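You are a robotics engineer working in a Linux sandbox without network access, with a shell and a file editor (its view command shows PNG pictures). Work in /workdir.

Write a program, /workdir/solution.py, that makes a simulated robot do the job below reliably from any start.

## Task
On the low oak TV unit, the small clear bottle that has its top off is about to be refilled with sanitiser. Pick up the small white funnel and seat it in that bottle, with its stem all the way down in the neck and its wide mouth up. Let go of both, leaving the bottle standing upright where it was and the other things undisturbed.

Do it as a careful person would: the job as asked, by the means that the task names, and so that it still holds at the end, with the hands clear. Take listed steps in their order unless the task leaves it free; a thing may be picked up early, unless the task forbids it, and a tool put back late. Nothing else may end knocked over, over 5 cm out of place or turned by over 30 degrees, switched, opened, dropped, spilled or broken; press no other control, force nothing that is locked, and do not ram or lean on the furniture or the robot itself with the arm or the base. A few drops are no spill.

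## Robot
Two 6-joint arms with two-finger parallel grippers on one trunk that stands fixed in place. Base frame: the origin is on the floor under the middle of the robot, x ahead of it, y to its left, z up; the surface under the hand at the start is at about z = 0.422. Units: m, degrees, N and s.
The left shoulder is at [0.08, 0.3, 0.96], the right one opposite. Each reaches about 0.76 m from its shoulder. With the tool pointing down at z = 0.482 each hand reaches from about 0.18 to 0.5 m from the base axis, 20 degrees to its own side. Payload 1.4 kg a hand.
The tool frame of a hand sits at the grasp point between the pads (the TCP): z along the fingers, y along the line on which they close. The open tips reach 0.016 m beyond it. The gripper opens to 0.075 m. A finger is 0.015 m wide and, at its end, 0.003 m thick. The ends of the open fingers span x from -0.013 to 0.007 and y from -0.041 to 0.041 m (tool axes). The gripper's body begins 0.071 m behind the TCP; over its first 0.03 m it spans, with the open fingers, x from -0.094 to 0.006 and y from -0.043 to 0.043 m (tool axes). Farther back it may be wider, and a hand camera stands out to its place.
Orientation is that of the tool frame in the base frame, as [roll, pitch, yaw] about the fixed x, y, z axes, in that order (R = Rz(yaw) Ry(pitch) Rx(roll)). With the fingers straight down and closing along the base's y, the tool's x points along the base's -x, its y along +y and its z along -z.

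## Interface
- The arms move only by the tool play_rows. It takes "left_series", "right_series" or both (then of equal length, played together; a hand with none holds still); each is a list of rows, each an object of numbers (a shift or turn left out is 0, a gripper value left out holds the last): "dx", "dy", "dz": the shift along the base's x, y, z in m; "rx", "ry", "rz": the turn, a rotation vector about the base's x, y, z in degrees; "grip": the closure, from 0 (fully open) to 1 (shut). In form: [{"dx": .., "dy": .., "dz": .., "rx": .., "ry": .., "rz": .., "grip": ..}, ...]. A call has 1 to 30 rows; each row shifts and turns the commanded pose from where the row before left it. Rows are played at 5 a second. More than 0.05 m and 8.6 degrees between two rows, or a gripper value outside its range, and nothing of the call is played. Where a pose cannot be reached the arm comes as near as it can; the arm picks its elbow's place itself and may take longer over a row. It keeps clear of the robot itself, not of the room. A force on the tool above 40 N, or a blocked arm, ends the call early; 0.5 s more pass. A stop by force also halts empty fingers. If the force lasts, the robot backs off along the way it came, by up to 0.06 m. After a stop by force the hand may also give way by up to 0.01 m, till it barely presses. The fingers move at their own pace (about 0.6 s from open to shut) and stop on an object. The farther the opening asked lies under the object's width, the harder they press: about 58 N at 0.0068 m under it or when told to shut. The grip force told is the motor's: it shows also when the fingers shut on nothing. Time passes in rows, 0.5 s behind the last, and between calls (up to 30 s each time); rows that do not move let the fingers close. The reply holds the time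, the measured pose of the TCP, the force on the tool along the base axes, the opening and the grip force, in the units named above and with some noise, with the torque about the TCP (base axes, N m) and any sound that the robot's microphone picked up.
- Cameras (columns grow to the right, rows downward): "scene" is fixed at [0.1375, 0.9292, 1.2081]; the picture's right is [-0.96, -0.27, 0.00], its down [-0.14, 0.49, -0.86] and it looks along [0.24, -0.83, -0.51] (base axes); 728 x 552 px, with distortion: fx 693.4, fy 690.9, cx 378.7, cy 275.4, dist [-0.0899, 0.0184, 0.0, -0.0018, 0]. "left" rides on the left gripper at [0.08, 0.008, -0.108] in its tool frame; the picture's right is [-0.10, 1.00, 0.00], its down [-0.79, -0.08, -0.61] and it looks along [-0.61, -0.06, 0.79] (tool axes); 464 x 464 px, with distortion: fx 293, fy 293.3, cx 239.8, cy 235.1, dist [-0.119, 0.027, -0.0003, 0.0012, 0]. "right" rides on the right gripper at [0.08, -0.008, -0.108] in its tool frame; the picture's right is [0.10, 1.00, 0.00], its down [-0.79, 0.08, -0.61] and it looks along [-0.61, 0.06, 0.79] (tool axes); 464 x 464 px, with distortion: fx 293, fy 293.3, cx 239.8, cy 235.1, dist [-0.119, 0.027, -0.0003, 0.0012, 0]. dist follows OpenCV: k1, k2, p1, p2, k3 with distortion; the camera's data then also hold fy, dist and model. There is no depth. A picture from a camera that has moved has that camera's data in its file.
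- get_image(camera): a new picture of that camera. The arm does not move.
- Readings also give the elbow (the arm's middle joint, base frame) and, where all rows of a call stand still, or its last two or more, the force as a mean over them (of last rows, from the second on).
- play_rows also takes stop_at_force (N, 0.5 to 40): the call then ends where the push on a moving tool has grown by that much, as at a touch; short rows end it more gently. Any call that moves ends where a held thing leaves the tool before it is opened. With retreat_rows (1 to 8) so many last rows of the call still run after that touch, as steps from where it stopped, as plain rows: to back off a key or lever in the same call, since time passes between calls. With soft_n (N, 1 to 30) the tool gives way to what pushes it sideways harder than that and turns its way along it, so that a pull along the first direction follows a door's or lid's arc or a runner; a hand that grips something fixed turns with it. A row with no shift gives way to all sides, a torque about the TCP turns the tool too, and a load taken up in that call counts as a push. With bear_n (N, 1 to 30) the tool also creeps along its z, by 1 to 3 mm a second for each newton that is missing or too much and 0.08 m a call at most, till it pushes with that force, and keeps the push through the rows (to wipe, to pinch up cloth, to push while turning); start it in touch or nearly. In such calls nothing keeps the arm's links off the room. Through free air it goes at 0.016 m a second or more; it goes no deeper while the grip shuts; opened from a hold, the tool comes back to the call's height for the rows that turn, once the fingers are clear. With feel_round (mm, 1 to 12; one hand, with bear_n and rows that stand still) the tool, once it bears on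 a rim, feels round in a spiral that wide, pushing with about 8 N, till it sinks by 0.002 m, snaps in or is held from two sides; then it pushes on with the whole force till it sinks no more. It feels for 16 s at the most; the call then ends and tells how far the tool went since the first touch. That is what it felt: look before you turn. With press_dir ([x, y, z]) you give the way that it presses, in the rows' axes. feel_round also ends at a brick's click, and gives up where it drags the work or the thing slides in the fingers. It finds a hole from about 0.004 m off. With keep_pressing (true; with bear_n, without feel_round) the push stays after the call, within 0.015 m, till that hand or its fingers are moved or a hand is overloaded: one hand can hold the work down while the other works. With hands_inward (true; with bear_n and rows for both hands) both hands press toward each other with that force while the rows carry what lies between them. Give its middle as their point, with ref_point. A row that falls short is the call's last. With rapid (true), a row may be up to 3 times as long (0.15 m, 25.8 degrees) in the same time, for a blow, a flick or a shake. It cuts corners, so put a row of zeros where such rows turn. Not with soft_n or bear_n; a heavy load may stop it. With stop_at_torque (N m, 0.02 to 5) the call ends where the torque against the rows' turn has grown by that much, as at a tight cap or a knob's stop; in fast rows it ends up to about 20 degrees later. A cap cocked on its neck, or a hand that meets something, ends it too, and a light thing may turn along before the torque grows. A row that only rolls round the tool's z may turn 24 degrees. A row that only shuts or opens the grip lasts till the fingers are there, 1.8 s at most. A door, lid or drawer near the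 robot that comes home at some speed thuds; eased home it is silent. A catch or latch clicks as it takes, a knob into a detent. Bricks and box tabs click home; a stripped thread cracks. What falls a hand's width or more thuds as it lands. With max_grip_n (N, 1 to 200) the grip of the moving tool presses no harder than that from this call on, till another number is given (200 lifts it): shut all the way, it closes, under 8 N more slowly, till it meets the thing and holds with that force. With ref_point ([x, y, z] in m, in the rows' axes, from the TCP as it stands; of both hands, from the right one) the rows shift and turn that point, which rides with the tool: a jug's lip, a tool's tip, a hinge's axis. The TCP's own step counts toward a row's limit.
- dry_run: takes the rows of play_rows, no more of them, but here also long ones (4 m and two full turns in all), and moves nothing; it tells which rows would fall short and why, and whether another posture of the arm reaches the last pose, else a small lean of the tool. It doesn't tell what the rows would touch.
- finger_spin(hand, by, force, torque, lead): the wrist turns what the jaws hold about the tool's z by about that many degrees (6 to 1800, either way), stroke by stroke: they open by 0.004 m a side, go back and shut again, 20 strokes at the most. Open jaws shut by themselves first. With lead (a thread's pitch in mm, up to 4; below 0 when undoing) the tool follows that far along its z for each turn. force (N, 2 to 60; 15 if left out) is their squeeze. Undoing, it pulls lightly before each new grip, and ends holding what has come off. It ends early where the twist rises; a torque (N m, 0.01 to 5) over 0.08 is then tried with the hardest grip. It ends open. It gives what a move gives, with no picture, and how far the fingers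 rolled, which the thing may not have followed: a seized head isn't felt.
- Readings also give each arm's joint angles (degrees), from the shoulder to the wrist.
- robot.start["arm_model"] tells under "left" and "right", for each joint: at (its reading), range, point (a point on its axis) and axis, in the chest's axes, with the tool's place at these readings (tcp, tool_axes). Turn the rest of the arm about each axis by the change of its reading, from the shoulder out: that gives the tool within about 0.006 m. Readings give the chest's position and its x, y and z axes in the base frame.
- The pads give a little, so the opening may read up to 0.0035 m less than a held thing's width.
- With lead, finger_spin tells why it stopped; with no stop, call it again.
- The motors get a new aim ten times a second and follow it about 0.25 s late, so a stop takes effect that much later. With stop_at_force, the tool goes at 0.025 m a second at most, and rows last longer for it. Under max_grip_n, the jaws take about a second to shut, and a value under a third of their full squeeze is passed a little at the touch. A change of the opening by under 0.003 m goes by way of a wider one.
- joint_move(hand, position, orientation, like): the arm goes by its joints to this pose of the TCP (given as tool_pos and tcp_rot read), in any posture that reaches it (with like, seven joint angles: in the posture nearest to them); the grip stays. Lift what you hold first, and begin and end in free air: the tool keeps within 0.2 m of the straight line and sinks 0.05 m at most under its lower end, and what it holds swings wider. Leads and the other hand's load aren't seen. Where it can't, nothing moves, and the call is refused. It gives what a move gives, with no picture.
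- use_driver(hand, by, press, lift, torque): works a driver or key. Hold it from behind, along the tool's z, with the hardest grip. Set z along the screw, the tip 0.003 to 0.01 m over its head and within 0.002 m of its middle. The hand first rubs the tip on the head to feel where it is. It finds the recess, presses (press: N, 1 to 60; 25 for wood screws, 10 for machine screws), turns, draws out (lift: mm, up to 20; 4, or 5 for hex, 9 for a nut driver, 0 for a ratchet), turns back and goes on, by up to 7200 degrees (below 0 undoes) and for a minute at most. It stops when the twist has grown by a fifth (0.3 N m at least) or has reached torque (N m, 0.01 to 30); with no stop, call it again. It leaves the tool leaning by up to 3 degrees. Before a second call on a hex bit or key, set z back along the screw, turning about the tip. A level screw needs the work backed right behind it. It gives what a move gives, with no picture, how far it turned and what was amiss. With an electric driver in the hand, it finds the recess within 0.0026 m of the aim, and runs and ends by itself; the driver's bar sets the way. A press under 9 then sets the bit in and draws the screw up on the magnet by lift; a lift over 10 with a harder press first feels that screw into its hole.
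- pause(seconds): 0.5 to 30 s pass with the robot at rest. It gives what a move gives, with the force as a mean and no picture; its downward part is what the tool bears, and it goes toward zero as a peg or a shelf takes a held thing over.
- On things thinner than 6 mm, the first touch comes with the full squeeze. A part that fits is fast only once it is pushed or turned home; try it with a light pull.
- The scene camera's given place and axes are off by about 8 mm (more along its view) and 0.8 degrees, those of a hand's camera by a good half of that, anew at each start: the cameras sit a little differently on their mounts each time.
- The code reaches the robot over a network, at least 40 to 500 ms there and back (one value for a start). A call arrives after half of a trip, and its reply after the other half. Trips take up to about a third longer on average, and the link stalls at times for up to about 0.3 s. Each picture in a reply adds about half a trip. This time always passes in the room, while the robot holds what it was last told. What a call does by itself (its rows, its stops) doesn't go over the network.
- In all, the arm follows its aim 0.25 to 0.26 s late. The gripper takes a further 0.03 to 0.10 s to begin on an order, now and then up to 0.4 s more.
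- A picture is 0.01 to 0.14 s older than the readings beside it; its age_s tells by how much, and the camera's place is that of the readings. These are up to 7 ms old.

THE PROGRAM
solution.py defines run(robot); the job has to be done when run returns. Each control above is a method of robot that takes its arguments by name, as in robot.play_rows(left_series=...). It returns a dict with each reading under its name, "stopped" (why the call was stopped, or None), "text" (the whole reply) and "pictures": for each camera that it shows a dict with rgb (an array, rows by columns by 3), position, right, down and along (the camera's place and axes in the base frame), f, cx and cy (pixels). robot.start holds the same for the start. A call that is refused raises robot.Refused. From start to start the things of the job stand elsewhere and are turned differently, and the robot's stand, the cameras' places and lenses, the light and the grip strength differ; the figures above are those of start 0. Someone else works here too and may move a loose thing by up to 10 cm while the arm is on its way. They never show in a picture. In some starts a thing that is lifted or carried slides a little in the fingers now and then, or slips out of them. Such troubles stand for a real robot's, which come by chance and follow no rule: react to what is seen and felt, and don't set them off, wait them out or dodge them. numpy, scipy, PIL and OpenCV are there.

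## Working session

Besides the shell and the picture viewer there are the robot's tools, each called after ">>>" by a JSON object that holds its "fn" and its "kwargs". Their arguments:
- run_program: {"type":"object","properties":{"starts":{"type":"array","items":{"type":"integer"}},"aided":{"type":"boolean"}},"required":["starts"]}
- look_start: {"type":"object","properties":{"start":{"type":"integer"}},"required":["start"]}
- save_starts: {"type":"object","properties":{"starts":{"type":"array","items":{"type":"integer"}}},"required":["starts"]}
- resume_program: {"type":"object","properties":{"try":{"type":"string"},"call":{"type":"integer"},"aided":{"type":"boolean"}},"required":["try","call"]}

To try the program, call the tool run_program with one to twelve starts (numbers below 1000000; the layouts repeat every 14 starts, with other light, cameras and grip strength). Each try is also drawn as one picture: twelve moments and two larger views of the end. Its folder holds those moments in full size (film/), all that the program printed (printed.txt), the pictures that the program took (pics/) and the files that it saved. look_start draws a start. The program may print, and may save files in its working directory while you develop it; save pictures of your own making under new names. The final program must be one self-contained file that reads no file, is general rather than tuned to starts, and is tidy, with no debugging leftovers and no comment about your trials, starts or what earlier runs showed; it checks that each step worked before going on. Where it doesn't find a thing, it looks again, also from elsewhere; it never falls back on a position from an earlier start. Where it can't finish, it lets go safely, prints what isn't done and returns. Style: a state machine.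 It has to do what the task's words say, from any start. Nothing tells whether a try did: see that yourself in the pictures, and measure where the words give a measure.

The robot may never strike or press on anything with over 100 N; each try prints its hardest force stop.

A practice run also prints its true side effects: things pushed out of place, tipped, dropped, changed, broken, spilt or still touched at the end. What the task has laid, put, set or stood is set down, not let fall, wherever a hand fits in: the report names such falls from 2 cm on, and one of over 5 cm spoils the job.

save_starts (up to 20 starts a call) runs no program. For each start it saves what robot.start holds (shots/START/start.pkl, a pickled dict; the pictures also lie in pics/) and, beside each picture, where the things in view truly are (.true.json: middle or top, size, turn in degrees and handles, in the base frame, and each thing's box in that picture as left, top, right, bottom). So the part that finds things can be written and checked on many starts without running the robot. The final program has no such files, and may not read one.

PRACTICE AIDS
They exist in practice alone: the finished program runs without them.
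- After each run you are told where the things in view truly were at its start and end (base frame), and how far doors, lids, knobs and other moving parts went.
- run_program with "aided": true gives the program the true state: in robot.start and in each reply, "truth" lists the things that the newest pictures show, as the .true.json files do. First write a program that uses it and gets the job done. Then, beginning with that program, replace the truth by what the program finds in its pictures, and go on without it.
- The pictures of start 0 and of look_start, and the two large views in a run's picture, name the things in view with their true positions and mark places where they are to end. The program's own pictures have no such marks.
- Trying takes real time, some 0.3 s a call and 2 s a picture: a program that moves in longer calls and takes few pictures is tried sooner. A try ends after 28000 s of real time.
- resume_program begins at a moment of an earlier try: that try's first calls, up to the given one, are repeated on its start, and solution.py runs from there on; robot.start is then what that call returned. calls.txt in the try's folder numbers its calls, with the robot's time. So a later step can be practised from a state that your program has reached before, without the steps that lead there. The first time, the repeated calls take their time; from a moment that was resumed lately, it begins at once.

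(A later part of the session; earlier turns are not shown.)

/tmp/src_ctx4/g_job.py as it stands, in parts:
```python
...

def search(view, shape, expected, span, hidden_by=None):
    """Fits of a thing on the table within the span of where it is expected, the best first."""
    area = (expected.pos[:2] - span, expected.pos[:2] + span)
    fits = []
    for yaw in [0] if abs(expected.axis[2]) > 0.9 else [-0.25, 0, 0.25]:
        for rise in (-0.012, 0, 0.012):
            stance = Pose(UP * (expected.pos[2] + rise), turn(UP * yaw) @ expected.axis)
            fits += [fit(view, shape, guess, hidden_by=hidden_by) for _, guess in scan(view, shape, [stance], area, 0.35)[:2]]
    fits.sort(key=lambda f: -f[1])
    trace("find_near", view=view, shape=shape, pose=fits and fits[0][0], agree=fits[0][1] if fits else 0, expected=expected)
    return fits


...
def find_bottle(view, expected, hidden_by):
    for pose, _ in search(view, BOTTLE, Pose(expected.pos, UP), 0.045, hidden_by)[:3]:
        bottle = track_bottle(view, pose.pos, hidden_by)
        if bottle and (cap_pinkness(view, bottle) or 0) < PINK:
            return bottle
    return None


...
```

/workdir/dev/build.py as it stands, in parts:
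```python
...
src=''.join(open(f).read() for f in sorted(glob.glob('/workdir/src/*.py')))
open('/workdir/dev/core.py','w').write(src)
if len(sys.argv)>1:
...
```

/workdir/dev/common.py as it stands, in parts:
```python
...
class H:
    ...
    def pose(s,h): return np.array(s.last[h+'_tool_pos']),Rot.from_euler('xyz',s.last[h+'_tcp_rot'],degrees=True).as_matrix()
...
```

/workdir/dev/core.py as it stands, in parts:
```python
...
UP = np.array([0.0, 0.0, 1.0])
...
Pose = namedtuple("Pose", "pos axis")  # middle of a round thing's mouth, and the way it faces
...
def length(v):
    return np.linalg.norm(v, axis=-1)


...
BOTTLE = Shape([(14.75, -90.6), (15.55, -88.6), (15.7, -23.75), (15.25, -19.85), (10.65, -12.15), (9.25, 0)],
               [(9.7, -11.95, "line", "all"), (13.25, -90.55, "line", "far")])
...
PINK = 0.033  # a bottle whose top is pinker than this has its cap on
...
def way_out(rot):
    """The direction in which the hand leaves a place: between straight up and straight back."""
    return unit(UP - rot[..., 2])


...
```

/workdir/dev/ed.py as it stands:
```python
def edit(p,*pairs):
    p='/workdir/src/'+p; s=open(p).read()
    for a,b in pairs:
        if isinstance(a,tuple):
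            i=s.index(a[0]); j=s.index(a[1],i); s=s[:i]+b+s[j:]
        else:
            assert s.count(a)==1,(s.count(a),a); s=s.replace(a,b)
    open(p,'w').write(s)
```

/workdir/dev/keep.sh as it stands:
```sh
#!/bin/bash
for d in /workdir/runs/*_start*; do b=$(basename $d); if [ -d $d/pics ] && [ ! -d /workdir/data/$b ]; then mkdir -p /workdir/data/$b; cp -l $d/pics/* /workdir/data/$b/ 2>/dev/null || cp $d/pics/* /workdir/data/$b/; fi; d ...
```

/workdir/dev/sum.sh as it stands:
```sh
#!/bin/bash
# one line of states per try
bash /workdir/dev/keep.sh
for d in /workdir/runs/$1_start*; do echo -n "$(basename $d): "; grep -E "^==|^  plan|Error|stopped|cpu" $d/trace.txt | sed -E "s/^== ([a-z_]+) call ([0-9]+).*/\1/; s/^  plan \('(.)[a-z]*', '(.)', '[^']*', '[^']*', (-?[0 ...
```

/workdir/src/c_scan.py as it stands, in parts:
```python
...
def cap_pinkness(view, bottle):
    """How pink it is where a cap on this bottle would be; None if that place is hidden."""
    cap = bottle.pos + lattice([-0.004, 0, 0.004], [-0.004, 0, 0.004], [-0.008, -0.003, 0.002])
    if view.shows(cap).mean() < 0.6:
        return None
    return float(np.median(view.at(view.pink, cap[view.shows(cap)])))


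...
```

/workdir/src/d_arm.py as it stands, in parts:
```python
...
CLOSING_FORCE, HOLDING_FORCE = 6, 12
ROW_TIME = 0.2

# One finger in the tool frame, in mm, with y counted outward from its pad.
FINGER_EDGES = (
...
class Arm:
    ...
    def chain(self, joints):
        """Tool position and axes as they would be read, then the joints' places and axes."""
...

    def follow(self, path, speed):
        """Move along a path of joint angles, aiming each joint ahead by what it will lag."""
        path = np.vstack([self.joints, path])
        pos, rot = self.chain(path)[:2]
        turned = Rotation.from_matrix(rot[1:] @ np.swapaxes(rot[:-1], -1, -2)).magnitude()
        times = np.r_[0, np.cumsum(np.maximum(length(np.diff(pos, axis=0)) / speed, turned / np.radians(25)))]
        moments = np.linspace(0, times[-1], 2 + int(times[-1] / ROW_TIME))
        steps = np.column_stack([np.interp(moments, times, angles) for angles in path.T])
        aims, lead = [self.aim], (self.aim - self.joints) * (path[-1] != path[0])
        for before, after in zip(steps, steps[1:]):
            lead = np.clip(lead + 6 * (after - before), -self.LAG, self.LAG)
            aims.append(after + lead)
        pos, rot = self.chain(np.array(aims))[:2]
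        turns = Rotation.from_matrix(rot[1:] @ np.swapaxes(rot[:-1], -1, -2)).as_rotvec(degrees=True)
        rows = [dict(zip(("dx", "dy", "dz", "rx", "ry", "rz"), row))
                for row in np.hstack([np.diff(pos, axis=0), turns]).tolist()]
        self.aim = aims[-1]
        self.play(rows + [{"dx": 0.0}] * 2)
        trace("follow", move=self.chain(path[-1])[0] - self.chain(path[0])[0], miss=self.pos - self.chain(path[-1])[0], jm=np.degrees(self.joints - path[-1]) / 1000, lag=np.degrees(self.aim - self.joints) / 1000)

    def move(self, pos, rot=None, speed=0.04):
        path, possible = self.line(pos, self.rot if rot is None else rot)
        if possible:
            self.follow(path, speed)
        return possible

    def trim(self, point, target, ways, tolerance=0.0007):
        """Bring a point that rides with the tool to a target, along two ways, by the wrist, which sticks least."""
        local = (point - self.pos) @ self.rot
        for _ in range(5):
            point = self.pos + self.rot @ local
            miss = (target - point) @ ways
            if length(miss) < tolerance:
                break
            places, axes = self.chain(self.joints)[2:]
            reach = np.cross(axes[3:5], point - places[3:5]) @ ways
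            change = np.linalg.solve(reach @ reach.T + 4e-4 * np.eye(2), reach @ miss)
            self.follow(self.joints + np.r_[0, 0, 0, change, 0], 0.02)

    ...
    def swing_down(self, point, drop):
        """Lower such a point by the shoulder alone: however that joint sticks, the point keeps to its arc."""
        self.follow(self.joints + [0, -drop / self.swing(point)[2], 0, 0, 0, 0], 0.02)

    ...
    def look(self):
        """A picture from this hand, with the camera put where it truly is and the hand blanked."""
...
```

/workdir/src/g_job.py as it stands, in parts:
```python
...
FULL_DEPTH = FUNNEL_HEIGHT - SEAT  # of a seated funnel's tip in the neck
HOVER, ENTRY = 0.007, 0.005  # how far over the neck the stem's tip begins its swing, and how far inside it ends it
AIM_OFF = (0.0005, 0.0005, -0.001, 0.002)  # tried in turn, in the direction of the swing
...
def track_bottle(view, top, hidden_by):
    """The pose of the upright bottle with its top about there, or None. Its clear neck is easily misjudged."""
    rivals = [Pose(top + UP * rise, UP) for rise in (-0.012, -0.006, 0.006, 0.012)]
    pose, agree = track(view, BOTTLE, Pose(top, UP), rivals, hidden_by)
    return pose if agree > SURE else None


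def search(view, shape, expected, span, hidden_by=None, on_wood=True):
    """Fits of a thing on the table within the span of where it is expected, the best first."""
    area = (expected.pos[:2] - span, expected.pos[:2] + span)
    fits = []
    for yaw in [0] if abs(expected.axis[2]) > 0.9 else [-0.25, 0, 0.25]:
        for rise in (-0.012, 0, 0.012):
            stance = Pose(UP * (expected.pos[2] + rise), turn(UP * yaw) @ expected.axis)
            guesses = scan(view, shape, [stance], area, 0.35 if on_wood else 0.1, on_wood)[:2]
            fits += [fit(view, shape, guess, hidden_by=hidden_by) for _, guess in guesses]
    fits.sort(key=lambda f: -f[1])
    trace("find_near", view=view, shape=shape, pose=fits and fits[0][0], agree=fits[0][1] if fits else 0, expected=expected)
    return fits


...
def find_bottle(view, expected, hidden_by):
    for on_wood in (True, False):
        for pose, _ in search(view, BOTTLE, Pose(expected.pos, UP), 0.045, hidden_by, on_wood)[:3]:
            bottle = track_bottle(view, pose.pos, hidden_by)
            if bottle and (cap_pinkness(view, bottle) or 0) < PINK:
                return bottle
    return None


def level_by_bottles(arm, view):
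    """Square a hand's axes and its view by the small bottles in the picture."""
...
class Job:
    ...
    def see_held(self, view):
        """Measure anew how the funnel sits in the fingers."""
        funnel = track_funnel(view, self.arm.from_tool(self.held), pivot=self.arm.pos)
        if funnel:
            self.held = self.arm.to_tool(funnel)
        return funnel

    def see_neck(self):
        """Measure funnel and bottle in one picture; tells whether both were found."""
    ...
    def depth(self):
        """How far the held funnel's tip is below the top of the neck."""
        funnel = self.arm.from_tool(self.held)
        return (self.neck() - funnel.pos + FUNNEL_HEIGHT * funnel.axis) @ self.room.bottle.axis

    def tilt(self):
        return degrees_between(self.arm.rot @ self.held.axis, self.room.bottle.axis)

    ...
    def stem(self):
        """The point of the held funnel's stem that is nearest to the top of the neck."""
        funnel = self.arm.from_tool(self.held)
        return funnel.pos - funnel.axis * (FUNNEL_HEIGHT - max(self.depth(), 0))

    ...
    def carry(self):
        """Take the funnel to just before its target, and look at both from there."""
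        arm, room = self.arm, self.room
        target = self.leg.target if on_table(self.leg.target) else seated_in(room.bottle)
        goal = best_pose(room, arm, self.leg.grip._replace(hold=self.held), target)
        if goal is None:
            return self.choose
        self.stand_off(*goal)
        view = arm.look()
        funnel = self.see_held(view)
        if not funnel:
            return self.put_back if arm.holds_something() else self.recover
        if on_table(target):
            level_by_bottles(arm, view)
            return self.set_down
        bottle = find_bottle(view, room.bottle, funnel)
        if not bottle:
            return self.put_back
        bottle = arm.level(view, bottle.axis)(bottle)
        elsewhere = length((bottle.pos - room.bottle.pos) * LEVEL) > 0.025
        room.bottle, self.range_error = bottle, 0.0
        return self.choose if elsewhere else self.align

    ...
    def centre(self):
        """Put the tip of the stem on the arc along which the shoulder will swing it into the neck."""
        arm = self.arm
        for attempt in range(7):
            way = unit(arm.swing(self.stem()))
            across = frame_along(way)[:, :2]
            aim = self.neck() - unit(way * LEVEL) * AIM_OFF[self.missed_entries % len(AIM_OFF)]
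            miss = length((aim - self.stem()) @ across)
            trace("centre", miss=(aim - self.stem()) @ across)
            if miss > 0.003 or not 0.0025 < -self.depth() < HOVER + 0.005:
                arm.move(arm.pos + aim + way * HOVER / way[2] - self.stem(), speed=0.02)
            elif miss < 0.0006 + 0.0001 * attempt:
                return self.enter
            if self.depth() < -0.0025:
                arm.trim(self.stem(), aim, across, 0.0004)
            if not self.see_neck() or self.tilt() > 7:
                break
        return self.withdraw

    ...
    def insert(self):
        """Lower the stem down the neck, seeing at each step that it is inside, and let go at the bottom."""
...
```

```bash
cd /workdir && cat > /tmp/e.py <<'E'
import sys; sys.path.insert(0,'/workdir/dev')
from ed import edit
edit('g_job.py',
("def search(view, shape, expected, span, hidden_by=None, on_wood=True):","def search(view, shape, expected, span, hidden_by=None):"),
("area, 0.35 if on_wood else 0.1, on_wood)[:2]","area, least=0.1, on_wood=False)[:2]"),
(("    for on_wood in (True, False):","    return None\n\n\ndef level_by"),'''    for pose, _ in search(view, BOTTLE, Pose(expected.pos, UP), 0.045, hidden_by)[:3]:
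        bottle = track_bottle(view, pose.pos, hidden_by)
        if bottle and (cap_pinkness(view, bottle) or 0) < PINK:
            return bottle
'''),
("HOVER, ENTRY = 0.007, 0.005","HOVER, ENTRY = 0.009, 0.005"),
(("            if miss > 0.003 or not 0.0025","            if not self.see_neck() or self.tilt() > 7"),'''            if miss < 0.0006 + 0.0001 * attempt and 0.002 < -self.depth() < HOVER + 0.006:
                return self.enter
            if miss > 0.003:
                arm.move(arm.pos + aim + way * HOVER / way[2] - self.stem(), speed=0.02)
            if not HOVER - 0.003 < -self.depth() < HOVER + 0.005:
                arm.swing_down(self.stem(), -HOVER - self.depth())
            arm.trim(self.stem(), aim, across, 0.0004)
'''),
("""        bottle = find_bottle(view, room.bottle, funnel)
        if not bottle:
            return self.put_back
""","""        bottle = find_bottle(view, room.bottle, funnel)
        if not bottle and arm.move(arm.pos - 0.03 * way_out(arm.rot)):
            view = arm.look()
            bottle = find_bottle(view, room.bottle, self.see_held(view) or funnel)
        if not bottle:
            return self.put_back
"""))
edit('d_arm.py',
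(("    def follow(self","        pos, rot = self.chain(np.array(aims))"),'''    def follow(self, path, speed, insist=False):
        """Move along a path of joint angles, aiming each joint ahead by what it will lag.

        Joints that are to stay keep their aims. To insist is to aim on from where a joint has stuck.
        """
        path = np.vstack([self.joints, path])
        pos, rot = self.chain(path)[:2]
        turned = Rotation.from_matrix(rot[1:] @ np.swapaxes(rot[:-1], -1, -2)).magnitude()
        bent = np.abs(np.diff(path[:, 1:4], axis=0)).max(axis=1)
        spans = [length(np.diff(pos, axis=0)) / speed, turned / np.radians(25), bent / (BEND_PER_METRE * speed)]
        times = np.r_[0, np.cumsum(np.max(spans, axis=0))]
        moments = np.linspace(0, times[-1], 2 + int(times[-1] / ROW_TIME))
        steps = np.column_stack([np.interp(moments, times, angles) for angles in path.T])
        aims, lead = [self.aim], self.aim - self.joints
        kept = np.where(path[-1] == path[0], lead, np.clip(lead, -3 * self.LAG, 3 * self.LAG) * insist)
        for before, after in zip(steps, steps[1:]):
            lead = np.clip(lead + 6 * (after - before), np.minimum(kept, -self.LAG), np.maximum(kept, self.LAG))
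            aims.append(after + lead)
'''),
("ROW_TIME = 0.2\n","ROW_TIME = 0.2\nBEND_PER_METRE = 3.5  # radians; keeps a stretched arm from whipping its elbow\n"),
("""        for _ in range(5):
            point = self.pos + self.rot @ local""","""        for attempt in range(5):
            point = self.pos + self.rot @ local"""),
("np.r_[0, 0, 0, change, 0], 0.02)","np.r_[0, 0, 0, change, 0], 0.02, insist=attempt > 0)"))
E
python3 /tmp/e.py && python3 dev/build.py dev/hook.py && python3 -c "import solution" && rm -f trace.txt
```

```text
(no output)
```

>>> {"fn": "run_program", "kwargs": {"starts": [39,27,6,16,25,17,20,22], "aided": true}}

```text
start 39: the program ran to its end; ended at 862 s after 325 calls; force stops 0; side effects: funnel tipped; picture: runs/015_start39/film.png
truly, at the start (base frame, m): small funnel middle [0.426, 0.028, 0.445], turned -70.0 degrees; small white-topped spray bottle middle [0.626, -0.129, 0.467], turned -176.0 degrees; large black pump head middle [0.409, -0.158, 0.654], slid to -0.0 (shut 0.0, open 0.014); large black pump top middle [0.405, -0.163, 0.531], turned 165.0 degrees; small pink pump middle [0.565, -0.005, 0.533], slid to -0.0 (shut 0.0, open 0.006); pink spray button middle [0.623, 0.057, 0.533], slid to -0.0 (shut 0.0, open 0.005); clear spray cover middle [0.623, 0.057, 0.529], turned -35.0 degrees; pink pump top middle [0.561, -0.001, 0.474], turned -41.0 degrees; pink spray top middle [0.623, 0.057, 0.475], turned -35.0 degrees; small pink-topped lotion bottle middle [0.561, -0.001, 0.467], turned -41.0 degrees; small pink-topped spray bottle middle [0.623, 0.057, 0.467], turned -35.0 degrees; large black-topped pump bottle middle [0.405, -0.163, 0.52], turned 165.0 degrees; white spray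 button middle [0.725, 0.092, 0.432], slid to -0.0 (shut 0.0, open 0.005); clear spray cover middle [0.728, 0.089, 0.432], turned -135.0 degrees; white spray top middle [0.766, 0.05, 0.436], turned -135.0 degrees
truly, at the end (base frame, m): small funnel middle [0.359, -0.077, 0.435], turned 3.0 degrees; small white-topped spray bottle middle [0.626, -0.129, 0.467], turned -176.0 degrees; large black pump top middle [0.405, -0.163, 0.531], turned 165.0 degrees; large black pump head middle [0.409, -0.158, 0.654], slid to -0.0 (shut 0.0, open 0.014); large black-topped pump bottle middle [0.405, -0.163, 0.52], turned 165.0 degrees; small pink pump middle [0.565, -0.005, 0.533], slid to -0.0 (shut 0.0, open 0.006); pink pump top middle [0.561, -0.001, 0.474], turned -41.0 degrees; small pink-topped lotion bottle middle [0.561, -0.001, 0.467], turned -41.0 degrees; pink spray button middle [0.623, 0.057, 0.533], slid to -0.0 (shut 0.0, open 0.005); clear spray cover middle [0.623, 0.057, 0.529], turned -35.0 degrees; pink spray top middle [0.623, 0.057, 0.475], turned -35.0 degrees; small pink-topped spray bottle middle [0.623, 0.057, 0.467], turned -35.0 degrees; white spray button middle [0.725, 0.092, 0.432], slid to -0.0 (shut 0.0, open 0.005)
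truly, parts that move: large black pump head slides from 0 (shut) to 14 (open) mm: -0 at the start, -0 to -0 on the way, -0 at the end; small pink pump slides from 0 (shut) to 6 (open) mm: -0 at the start, -0 to -0 on the way, -0 at the end; pink spray button slides from 0 (shut) to 5 (open) mm: -0 at the start, -0 to -0 on the way, -0 at the end; white spray button slides from 0 (shut) to 5 (open) mm: -0 at the start, -0 to -0 on the way, -0 at the end
    ^^^^^^^^^^^^^^^^^^^^^^^^^^^^^^^
RuntimeError: dev abort

start 27: the program ran to its end; ended at 902 s after 681 calls; force stops 2, the hardest at 40 N; side effects: funnel tipped; picture: runs/015_start27/film.png
truly, at the start (base frame, m): small funnel middle [0.504, 0.022, 0.445], turned 142.0 degrees; small white-topped spray bottle middle [0.639, -0.097, 0.467], turned -24.0 degrees; large black pump head middle [0.444, -0.193, 0.654], slid to -0.0 (shut 0.0, open 0.014); large black pump top middle [0.441, -0.199, 0.531], turned 165.0 degrees; large black-topped pump bottle middle [0.441, -0.199, 0.52], turned 165.0 degrees; small pink pump middle [0.6, -0.04, 0.533], slid to -0.0 (shut 0.0, open 0.006); pink pump top middle [0.596, -0.037, 0.474], turned -41.0 degrees; small pink-topped lotion bottle middle [0.596, -0.037, 0.467], turned -41.0 degrees; pink spray button middle [0.658, 0.022, 0.533], slid to -0.0 (shut 0.0, open 0.005); clear spray cover middle [0.658, 0.022, 0.529], turned -35.0 degrees; pink spray top middle [0.658, 0.022, 0.475], turned -35.0 degrees
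truly, at the end (base frame, m): small funnel middle [0.519, 0.018, 0.435], turned 116.0 degrees; small white-topped spray bottle middle [0.64, -0.098, 0.467], turned -25.0 degrees; large black pump head middle [0.444, -0.193, 0.654], slid to -0.0 (shut 0.0, open 0.014); large black pump top middle [0.441, -0.199, 0.531], turned 165.0 degrees; large black-topped pump bottle middle [0.441, -0.199, 0.52], turned 165.0 degrees
truly, parts that move: large black pump head slides from 0 (shut) to 14 (open) mm: -0 at the start, -0 to -0 on the way, -0 at the end; small pink pump slides from 0 (shut) to 6 (open) mm: -0 at the start, -0 to -0 on the way, -0 at the end; pink spray button slides from 0 (shut) to 5 (open) mm: -0 at the start, -0 to -0 on the way, -0 at the end; white spray button slides from 0 (shut) to 5 (open) mm: -0 at the start, -0 to -0 on the way, -0 at the end
Not done: the funnel is not seated in the bottle.

start 6: the program ran to its end; ended at 125 s after 51 calls; force stops 0; side effects: none; picture: runs/015_start6/film.png
truly, at the start (base frame, m): small funnel middle [0.473, 0.064, 0.445], turned 59.0 degrees; small white-topped spray bottle middle [0.414, -0.107, 0.467], turned -81.0 degrees; large black pump head middle [0.373, -0.193, 0.654], slid to -0.0 (shut 0.0, open 0.014); large black pump top middle [0.37, -0.199, 0.531], turned 165.0 degrees; large black-topped pump bottle middle [0.37, -0.199, 0.52], turned 165.0 degrees; small pink pump middle [0.529, -0.04, 0.533], slid to -0.0 (shut 0.0, open 0.006); pink pump top middle [0.525, -0.037, 0.474], turned -41.0 degrees; pink spray button middle [0.587, 0.022, 0.533], slid to -0.0 (shut 0.0, open 0.005); clear spray cover middle [0.587, 0.022, 0.529], turned -35.0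 degrees; small pink-topped lotion bottle middle [0.525, -0.037, 0.467], turned -41.0 degrees; pink spray top middle [0.587, 0.022, 0.475], turned -35.0 degrees; small pink-topped spray bottle middle [0.587, 0.022, 0.467], turned -35.0 degrees
truly, at the end (base frame, m): small funnel middle [0.414, -0.107, 0.515], turned -3.0 degrees; small white-topped spray bottle middle [0.414, -0.107, 0.467], turned -81.0 degrees; large black pump head middle [0.373, -0.193, 0.654], slid to -0.0 (shut 0.0, open 0.014); large black pump top middle [0.37, -0.199, 0.531], turned 165.0 degrees; large black-topped pump bottle middle [0.37, -0.199, 0.52], turned 165.0 degrees; small pink pump middle [0.529, -0.04, 0.533], slid to -0.0 (shut 0.0, open 0.006)
truly, parts that move: large black pump head slides from 0 (shut) to 14 (open) mm: -0 at the start, -0 to -0 on the way, -0 at the end; small pink pump slides from 0 (shut) to 6 (open) mm: -0 at the start, -0 to -0 on the way, -0 at the end; pink spray button slides from 0 (shut) to 5 (open) mm: -0 at the start, -0 to -0 on the way, -0 at the end; white spray button slides from 0 (shut) to 5 (open) mm: -0 at the start, -0 to -0 on the way, -0 at the end
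Done: the funnel is seated in the bottle.

start 16: the program ran to its end; ended at 417 s after 214 calls; force stops 0; side effects: none; picture: runs/015_start16/film.png
truly, at the start (base frame, m): small funnel middle [0.53, 0.112, 0.445], turned 147.0 degrees; small white-topped spray bottle middle [0.621, -0.085, 0.467], turned 98.0 degrees; large black pump head middle [0.409, -0.158, 0.654], slid to -0.0 (shut 0.0, open 0.014); large black pump top middle [0.405, -0.163, 0.531], turned 165.0 degrees; large black-topped pump bottle middle [0.405, -0.163, 0.52], turned 165.0 degrees; small pink pump middle [0.565, -0.005, 0.533], slid to -0.0 (shut 0.0, open 0.006); pink pump top middle [0.561, -0.001, 0.474], turned -41.0 degrees; small pink-topped lotion bottle middle [0.561, -0.001, 0.467], turned -41.0 degrees; pink spray button middle [0.623, 0.057, 0.533], slid to -0.0 (shut 0.0, open 0.005); clear spray cover middle [0.623, 0.057, 0.529], turned -35.0 degrees; pink spray top middle [0.623, 0.057, 0.475], turned -35.0 degrees; small pink-topped spray bottle middle [0.623, 0.057, 0.467], turned -35.0 degrees
truly, at the end (base frame, m): small funnel middle [0.621, -0.085, 0.515], turned 111.0 degrees; small white-topped spray bottle middle [0.621, -0.085, 0.467], turned 98.0 degrees; large black pump head middle [0.409, -0.158, 0.654], slid to -0.0 (shut 0.0, open 0.014); large black pump top middle [0.405, -0.163, 0.531], turned 165.0 degrees; large black-topped pump bottle middle [0.405, -0.163, 0.52], turned 165.0 degrees
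truly, parts that move: large black pump head slides from 0 (shut) to 14 (open) mm: -0 at the start, -0 to -0 on the way, -0 at the end; small pink pump slides from 0 (shut) to 6 (open) mm: -0 at the start, -0 to -0 on the way, -0 at the end; pink spray button slides from 0 (shut) to 5 (open) mm: -0 at the start, -0 to -0 on the way, -0 at the end; white spray button slides from 0 (shut) to 5 (open) mm: -0 at the start, -0 to -0 on the way, -0 at the end
Done: the funnel is seated in the bottle.

start 25: the program ran to its end; ended at 245 s after 115 calls; force stops 0; side effects: none; picture: runs/015_start25/film.png
truly, at the start (base frame, m): small funnel middle [0.426, 0.028, 0.445], turned -70.0 degrees; small white-topped spray bottle middle [0.626, -0.129, 0.467], turned -176.0 degrees; large black pump head middle [0.409, -0.158, 0.654], slid to -0.0 (shut 0.0, open 0.014); large black pump top middle [0.405, -0.163, 0.531], turned 165.0 degrees; small pink pump middle [0.565, -0.005, 0.533], slid to -0.0 (shut 0.0, open 0.006); pink spray button middle [0.623, 0.057, 0.533], slid to -0.0 (shut 0.0, open 0.005); clear spray cover middle [0.623, 0.057, 0.529], turned -35.0 degrees; pink pump top middle [0.561, -0.001, 0.474], turned -41.0 degrees; large black-topped pump bottle middle [0.405, -0.163, 0.52], turned 165.0 degrees; pink spray top middle [0.623, 0.057, 0.475], turned -35.0 degrees; small pink-topped lotion bottle middle [0.561, -0.001, 0.467], turned -41.0 degrees; small pink-topped spray bottle middle [0.623, 0.057, 0.467], turned -35.0 degrees; white spray button middle [0.725, 0.092, 0.432], slid to -0.0 (shut 0.0, open 0.005); white spray top middle [0.766, 0.05, 0.436], turned -135.0 degrees
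truly, at the end (base frame, m): small funnel middle [0.626, -0.129, 0.515], turned -118.0 degrees; small white-topped spray bottle middle [0.626, -0.129, 0.467], turned -176.0 degrees; large black pump head middle [0.409, -0.158, 0.654], slid to -0.0 (shut 0.0, open 0.014); large black pump top middle [0.405, -0.163, 0.531], turned 165.0 degrees; large black-topped pump bottle middle [0.405, -0.163, 0.52], turned 165.0 degrees
truly, parts that move: large black pump head slides from 0 (shut) to 14 (open) mm: -0 at the start, -0 to -0 on the way, -0 at the end; small pink pump slides from 0 (shut) to 6 (open) mm: -0 at the start, -0 to -0 on the way, -0 at the end; pink spray button slides from 0 (shut) to 5 (open) mm: -0 at the start, -0 to -0 on the way, -0 at the end; white spray button slides from 0 (shut) to 5 (open) mm: -0 at the start, -0 to -0 on the way, -0 at the end
Done: the funnel is seated in the bottle.

start 17: the program ran to its end; ended at 331 s after 134 calls; force stops 0; side effects: none; picture: runs/015_start17/film.png
truly, at the start (base frame, m): small funnel middle [0.511, -0.025, 0.445], turned -47.0 degrees; small white-topped spray bottle middle [0.435, 0.063, 0.467], turned -90.0 degrees; large black pump head middle [0.409, -0.158, 0.654], slid to -0.0 (shut 0.0, open 0.014); large black pump top middle [0.405, -0.163, 0.531], turned 165.0 degrees; large black-topped pump bottle middle [0.405, -0.163, 0.52], turned 165.0 degrees; small pink pump middle [0.565, -0.005, 0.533], slid to -0.0 (shut 0.0, open 0.006); pink pump top middle [0.561, -0.001, 0.474], turned -41.0 degrees; pink spray top middle [0.623, 0.057, 0.475], turned -35.0 degrees; small pink-topped lotion bottle middle [0.561, -0.001, 0.467], turned -41.0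 degrees; small pink-topped spray bottle middle [0.623, 0.057, 0.467], turned -35.0 degrees
truly, at the end (base frame, m): small funnel middle [0.435, 0.063, 0.515], turned -87.0 degrees; small white-topped spray bottle middle [0.435, 0.063, 0.467], turned -90.0 degrees; large black pump head middle [0.409, -0.158, 0.654], slid to -0.0 (shut 0.0, open 0.014); large black pump top middle [0.405, -0.163, 0.531], turned 165.0 degrees; large black-topped pump bottle middle [0.405, -0.163, 0.52], turned 165.0 degrees
truly, parts that move: large black pump head slides from 0 (shut) to 14 (open) mm: -0 at the start, -0 to -0 on the way, -0 at the end; small pink pump slides from 0 (shut) to 6 (open) mm: -0 at the start, -0 to -0 on the way, -0 at the end; pink spray button slides from 0 (shut) to 5 (open) mm: -0 at the start, -0 to -0 on the way, -0 at the end; white spray button slides from 0 (shut) to 5 (open) mm: -0 at the start, -0 to -0 on the way, -0 at the end
Done: the funnel is seated in the bottle.

start 20: the program ran to its end; ended at 267 s after 108 calls; force stops 0; side effects: none; picture: runs/015_start20/film.png
truly, at the start (base frame, m): small funnel middle [0.473, 0.064, 0.445], turned 59.0 degrees; small white-topped spray bottle middle [0.414, -0.107, 0.467], turned -81.0 degrees; large black pump head middle [0.373, -0.193, 0.654], slid to -0.0 (shut 0.0, open 0.014); large black pump top middle [0.37, -0.199, 0.531], turned 165.0 degrees; large black-topped pump bottle middle [0.37, -0.199, 0.52], turned 165.0 degrees; small pink pump middle [0.529, -0.04, 0.533], slid to -0.0 (shut 0.0, open 0.006); pink pump top middle [0.525, -0.037, 0.474], turned -41.0 degrees; small pink-topped lotion bottle middle [0.525, -0.037, 0.467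], turned -41.0 degrees; pink spray button middle [0.587, 0.022, 0.533], slid to -0.0 (shut 0.0, open 0.005); clear spray cover middle [0.587, 0.022, 0.529], turned -35.0 degrees; pink spray top middle [0.587, 0.022, 0.475], turned -35.0 degrees; small pink-topped spray bottle middle [0.587, 0.022, 0.467], turned -35.0 degrees
truly, at the end (base frame, m): small funnel middle [0.414, -0.107, 0.515], turned -43.0 degrees; small white-topped spray bottle middle [0.414, -0.107, 0.467], turned -81.0 degrees; large black pump head middle [0.373, -0.193, 0.654], slid to -0.0 (shut 0.0, open 0.014); large black pump top middle [0.37, -0.199, 0.531], turned 165.0 degrees; large black-topped pump bottle middle [0.37, -0.199, 0.52], turned 165.0 degrees; small pink pump middle [0.529, -0.04, 0.533], slid to -0.0 (shut 0.0, open 0.006)
truly, parts that move: large black pump head slides from 0 (shut) to 14 (open) mm: -0 at the start, -0 to -0 on the way, -0 at the end; small pink pump slides from 0 (shut) to 6 (open) mm: -0 at the start, -0 to -0 on the way, -0 at the end; pink spray button slides from 0 (shut) to 5 (open) mm: -0 at the start, -0 to -0 on the way, -0 at the end; white spray button slides from 0 (shut) to 5 (open) mm: -0 at the start, -0 to -0 on the way, -0 at the end
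Done: the funnel is seated in the bottle.

start 22: the program ran to its end; ended at 448 s after 185 calls; force stops 0; side effects: none; picture: runs/015_start22/film.png
truly, at the start (base frame, m): small funnel middle [0.423, -0.023, 0.445], turned -144.0 degrees; small white-topped spray bottle middle [0.556, -0.091, 0.467], turned -59.0 degrees; large black pump head middle [0.373, -0.193, 0.654], slid to -0.0 (shut 0.0, open 0.014); large black pump top middle [0.37, -0.199, 0.531], turned 165.0 degrees; large black-topped pump bottle middle [0.37, -0.199, 0.52], turned 165.0 degrees; small pink pump middle [0.529, -0.04, 0.533], slid to -0.0 (shut 0.0, open 0.006); pink spray button middle [0.587, 0.022, 0.533], slid to -0.0 (shut 0.0, open 0.005); clear spray cover middle [0.587, 0.022, 0.529], turned -35.0 degrees; pink pump top middle [0.525, -0.037, 0.474], turned -41.0 degrees; pink spray top middle [0.587, 0.022, 0.475], turned -35.0 degrees; small pink-topped lotion bottle middle [0.525, -0.037, 0.467], turned -41.0 degrees; small pink-topped spray bottle middle [0.587, 0.022, 0.467], turned -35.0 degrees
truly, at the end (base frame, m): small funnel middle [0.556, -0.091, 0.515], turned -84.0 degrees; small white-topped spray bottle middle [0.556, -0.091, 0.467], turned -59.0 degrees; large black pump head middle [0.373, -0.193, 0.654], slid to -0.0 (shut 0.0, open 0.014); large black pump top middle [0.37, -0.199, 0.531], turned 165.0 degrees; large black-topped pump bottle middle [0.37, -0.199, 0.52], turned 165.0 degrees; small pink pump middle [0.529, -0.04, 0.533], slid to -0.0 (shut 0.0, open 0.006)
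truly, parts that move: large black pump head slides from 0 (shut) to 14 (open) mm: -0 at the start, -0 to -0 on the way, -0 at the end; small pink pump slides from 0 (shut) to 6 (open) mm: -0 at the start, -0 to -0 on the way, -0 at the end; pink spray button slides from 0 (shut) to 5 (open) mm: -0 at the start, -0 to -0 on the way, -0 at the end; white spray button slides from 0 (shut) to 5 (open) mm: -0 at the start, -0 to -0 on the way, -0 at the end
Done: the funnel is seated in the bottle.
```

```bash
cd /workdir && bash dev/sum.sh 015
```

```text
015_start16: survey choose (lA38>469) approach reach (lA38>469) grip carry set_down survey choose (rA48>538) approach reach (rA42>538) grip carry align centre enter withdraw centre withdraw centre enter withdraw align centre enter withdraw centre enter withdraw recover choose (rA44>531) carry align centre enter insert check finish cpu 102 t=410
015_start17: survey choose (rA42>538) approach reach (rA42>538) survey choose (rA108>444) approach reach (rA108>444) grip carry set_down survey choose (lB48>538) approach reach (lB48>538) grip carry align centre enter insert check finish cpu 117 t=324
015_start20: survey choose (lA42>538) approach reach (lA42>538) survey choose (lB8>538) approach reach (lB8>538) grip carry align centre enter insert check finish cpu 105 t=260
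015_start22: survey choose (rA38>538) approach reach (rA38>538) survey choose (rA38>538) approach reach (rA38>538) survey choose (rA38>538) approach reach (rA38>538) grip carry align centre enter withdraw centre enter withdraw centre enter withdraw align centre enter withdraw centre enter insert check finish cpu 131 t=441
015_start25: survey choose (rA46>538) approach reach (rA46>538) grip carry align centre withdraw recover choose (rA46>531) carry align centre enter insert check finish cpu 73 t=239
015_start27: survey choose (rB18>538) approach reach (rB18>538) grip carry align centre withdraw centre withdraw centre   stopped why (reply["stopped"]) <run_path>.Stopped: stopped in row 3 (right hand): the force on the tool passed its limit at 40 N (the readings are from after the stop); the commanded pose is now the measured one recover choose (rB12>540) carry align centre enter withdraw centre enter withdraw centre enter withdraw recover choose (rB13>540) carry align centre enter withdraw centre enter withdraw centre enter withdraw centre enter withdraw centre enter withdraw recover choose (rB13>541) carry align centre enter withdraw centre enter withdraw centre enter withdraw centre enter withdraw centre enter withdraw recover choose (rB13>540) carry align centre   stopped why reply["stopped"]) <run_path>.Stopped: stopped in row 12 (right hand): the force on the tool passed its limit at 40 N (the readings are from after the stop); the commanded pose is now the measured one recover choose (rB13>540) carry align centre enter withdraw centre enter withdraw centre enter withdraw centre enter withdraw centre enter withdraw recover choose (rB13>541) carry align cpu 85 t=876
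015_start39: survey choose (rA46>538) approach reach (rA46>538) survey choose (rB28>538) approach reach (rB28>538) grip recover survey choose (rB28>538) approach reach (rB28>538) grip recover survey choose (rB28>538) approach reach (rB28>538) grip recover survey choose (rB28>538) approach reach (rB28>538) grip recover survey choose (rA54>538) approach reach (rA48>538) grip recover survey choose (rA54>538) approach reach (rA48>538) grip recover     if _COUNT.get("survey", 0) > _MAX_SURVEYS or _COUNT.get("align", 0) > 9: raise RuntimeError("dev abort") RuntimeError: dev abort cpu 223 t=851
015_start6: survey choose (lA46>538) approach reach (lA46>538) grip carry align centre enter insert check finish cpu 43 t=116
```

```bash
cd /workdir && grep -v "follow" runs/015_start27/trace.txt | sed -n '1,8p;20,75p' | cut -c1-190
```

```text
== survey call 0 t=0 left [359.9 165.7 827.9] gap 75.1 held None
  room F [506.5 19.5 469.5][0.0 0.0] B [636.2 -97.3 513.0][0.0 0.0] ['[597.3 -40.1 546.0]', '[661.7 18.3 546.0]', '[446.3 -189.6 622.0]', '[446.3 -189.6 672.0]'] (-46, np.float64(0.633))  TF
== choose call 11 t=20 left [309.2 327.5 799.9] gap 75.1 held None
  cost total 10.9 rest 0.0
  plan ('right', 'B', '[1.6 -20.4 17.6]', '[-26.2 -53.0 -80.7]', 18, '[636.2 -97.3 538.5][0.0 0.0]')
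== approach call 12 t=52 right [281.3 -300.2 801.3] gap 75.0 held None
  #14 find_near F 0.75 [499.6 30.4 476.6][-0.1 -1.0] d[-6.9 10.9 7.1]  TF[504, 22, 445] t0 TB[639, -97] t0
== reach call 14 t=57 right [453.9 11.3 555.0] gap 75.0 held None
  #33 track F 0.84 [492.4 21.1 493.5][-7.8 -2.8] d[-2.6 -1.7 2.2]  TF[502, 17, 465] t8 TB[639, -97] t0
== carry call 33 t=84 right [467.0 23.1 495.5] gap 4.6 held [1.6 -20.3 15.5]<yaw -115 tilt 152>
  #35 track F 0.80 [607.7 -94.1 620.0][0.2 0.3] d[-0.2 -0.1 0.2]  TF[610, -94, 592] t2 TB[639, -97] t0
  #35 find_near B 0.87 [636.8 -101.3 516.6][-0.2 2.2] d[7.6 -13.4 3.6]  TF[610, -94, 592] t2 TB[639, -97] t0
  #35 track B 0.87 [636.8 -101.3 516.6][-0.2 2.2] d[-0.0 -0.0 0.0]  TF[610, -94, 592] t2 TB[639, -97] t0
== align call 35 t=90 right [583.1 -90.9 625.2] gap 4.6 held [1.7 -20.2 15.2]<yaw -115 tilt 152>
  #37 track F 0.90 [634.5 -98.2 592.7][0.4 -0.4] d[0.4 0.1 -0.3]  TF[636, -99, 565] t1 TB[639, -97] t0
  #37 track B 0.89 [637.8 -96.6 515.8][-0.2 0.1] d[1.4 0.6 -0.3]  TF[636, -99, 565] t1 TB[639, -97] t0
  neck depth -29.5 miss [-3.6 -1.3 29.4]
  #39 track F 0.87 [634.2 -97.8 576.1][0.2 -0.1] d[-0.1 -0.1 0.1]  TF[636, -100, 549] t1 TB[639, -97] t0
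  #39 track B 0.94 [637.4 -94.8 515.9][-0.2 0.1] d[-0.4 1.8 0.1]  TF[636, -100, 549] t1 TB[639, -97] t0
  neck depth -12.7 miss [-3.5 -2.9 12.7]
== centre call 39 t=99 right [609.3 -94.8 581.4] gap 4.6 held [1.6 -20.4 15.5]<yaw -114 tilt 152>
  centre miss [11.5 -1.2]
  #44 track F 0.86 [641.8 -92.9 570.3][0.3 -0.1] d[-0.2 -0.1 0.1]  TF[643, -97, 543] t1 TB[639, -97] t0
  #44 track B 0.95 [637.8 -92.9 515.9][-0.2 -0.1] d[0.4 1.9 0.0]  TF[643, -97, 543] t1 TB[639, -97] t0
  neck depth -6.9 miss [3.8 0.1 6.9]
  centre miss [1.7 -1.6]
  #50 track F 0.86 [643.4 -91.0 571.3][0.4 -0.7] d[0.2 0.1 -0.2]  TF[644, -94, 545] t1 TB[639, -97] t0
  #50 track B 0.91 [638.3 -93.7 515.4][-0.1 -0.0] d[0.5 -0.8 -0.5]  TF[644, -94, 545] t1 TB[639, -97] t0
  neck depth -8.4 miss [4.8 3.3 8.4]
  centre miss [0.7 0.9]
  #56 track F 0.86 [643.1 -92.2 568.7][-0.2 -0.5] d[-0.1 -0.1 0.1]  TF[644, -95, 541] t1 TB[639, -97] t0
  #56 track B 0.94 [638.3 -93.7 516.4][-0.2 0.0] d[0.0 -0.1 0.9]  TF[644, -95, 541] t1 TB[639, -97] t0
  neck depth -4.9 miss [5.0 2.0 4.9]
  centre miss [-1.0 -0.4]
  #63 track F 0.86 [652.0 -87.7 584.1][-1.4 -1.0] d[-0.1 -0.0 0.0]  TF[653, -91, 556] t1 TB[639, -97] t0
  #63 track B 0.91 [638.4 -92.2 516.7][-0.2 -0.1] d[0.1 1.6 0.3]  TF[653, -91, 556] t1 TB[639, -97] t0
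  neck depth -19.8 miss [14.9 5.3 19.9]
  centre miss [-1.1 -1.5]
  #70 track F 0.86 [642.3 -91.2 570.8][0.3 -0.5] d[0.1 -0.0 0.0]  TF[643, -94, 544] t1 TB[639, -97] t0
  #70 track B 0.94 [638.1 -93.4 515.6][-0.2 0.1] d[-0.3 -1.2 -1.1]  TF[643, -94, 544] t1 TB[639, -97] t0
  neck depth -7.7 miss [4.0 2.6 7.7]
  centre miss [1.2 0.6]
  #76 track F 0.86 [646.2 -90.6 572.6][-0.8 -0.6] d[-0.0 -0.0 0.0]  TF[647, -93, 545] t0 TB[639, -97] t0
  #76 track B 0.96 [638.3 -93.5 516.2][-0.2 -0.1] d[0.2 -0.1 0.7]  TF[647, -93, 545] t0 TB[639, -97] t0
  neck depth -8.8 miss [8.5 3.4 8.9]
  centre miss [-1.8 -0.5]
  #82 track F 0.86 [644.9 -90.7 572.6][-0.1 -0.5] d[0.0 -0.0 -0.0]  TF[646, -94, 545] t1 TB[639, -97] t0
  #82 track B 0.93 [638.1 -93.5 515.8][-0.2 -0.1] d[-0.2 -0.1 -0.4]  TF[646, -94, 545] t1 TB[639, -97] t0
  neck depth -9.3 miss [6.9 3.2 9.3]
== withdraw call 82 t=149 right [620.1 -87.5 577.7] gap 4.6 held [1.7 -20.3 15.3]<yaw -114 tilt 152>
  #84 track F 0.86 [640.9 -91.7 571.2][0.2 -0.4] d[0.0 0.0 -0.0]  TF[641, -95, 542] t1 TB[639, -97] t0
  #84 track B 0.92 [639.2 -93.0 517.1][-0.3 -0.1] d[0.8 0.4 1.3]  TF[641, -95, 542] t1 TB[639, -97] t0
  neck depth -6.6 miss [1.5 1.6 6.6]
== centre call 84 t=151 right [616.1 -88.6 576.5] gap 4.6 held [1.7 -20.3 15.4]<yaw -114 tilt 152>
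  centre miss [2.6 0.8]
  #90 track F 0.88 [650.5 -87.0 583.1][-1.7 -1.3] d[-0.2 -0.1 0.1]  TF[653, -90, 555] t1 TB[639, -97] t0
  #90 track B 0.89 [638.0 -92.7 516.5][-0.2 -0.1] d[-1.2 0.3 -0.6]  TF[653, -90, 555] t1 TB[639, -97] t0
  neck depth -19.1 miss [14.0 6.7 19.1]
  centre miss [-1.3 0.2]
  #97 track F 0.84 [637.5 -93.2 566.4][0.9 -0.2] d[0.1 -0.1 0.0]  TF[639, -96, 539] t2 TB[639, -97] t0
  #97 track B 0.95 [638.0 -93.9 515.6][-0.1 0.0] d[0.0 -1.2 -0.9]  TF[639, -96, 539] t2 TB[639, -97] t0
  neck depth -3.3 miss [-1.3 0.9 3.3]
  centre miss [3.0 1.3]
  #104 track F 0.86 [640.2 -93.5 564.3][1.7 -0.2] d[0.1 0.1 -0.1]  TF[639, -96, 537] t2 TB[639, -97] t0
```

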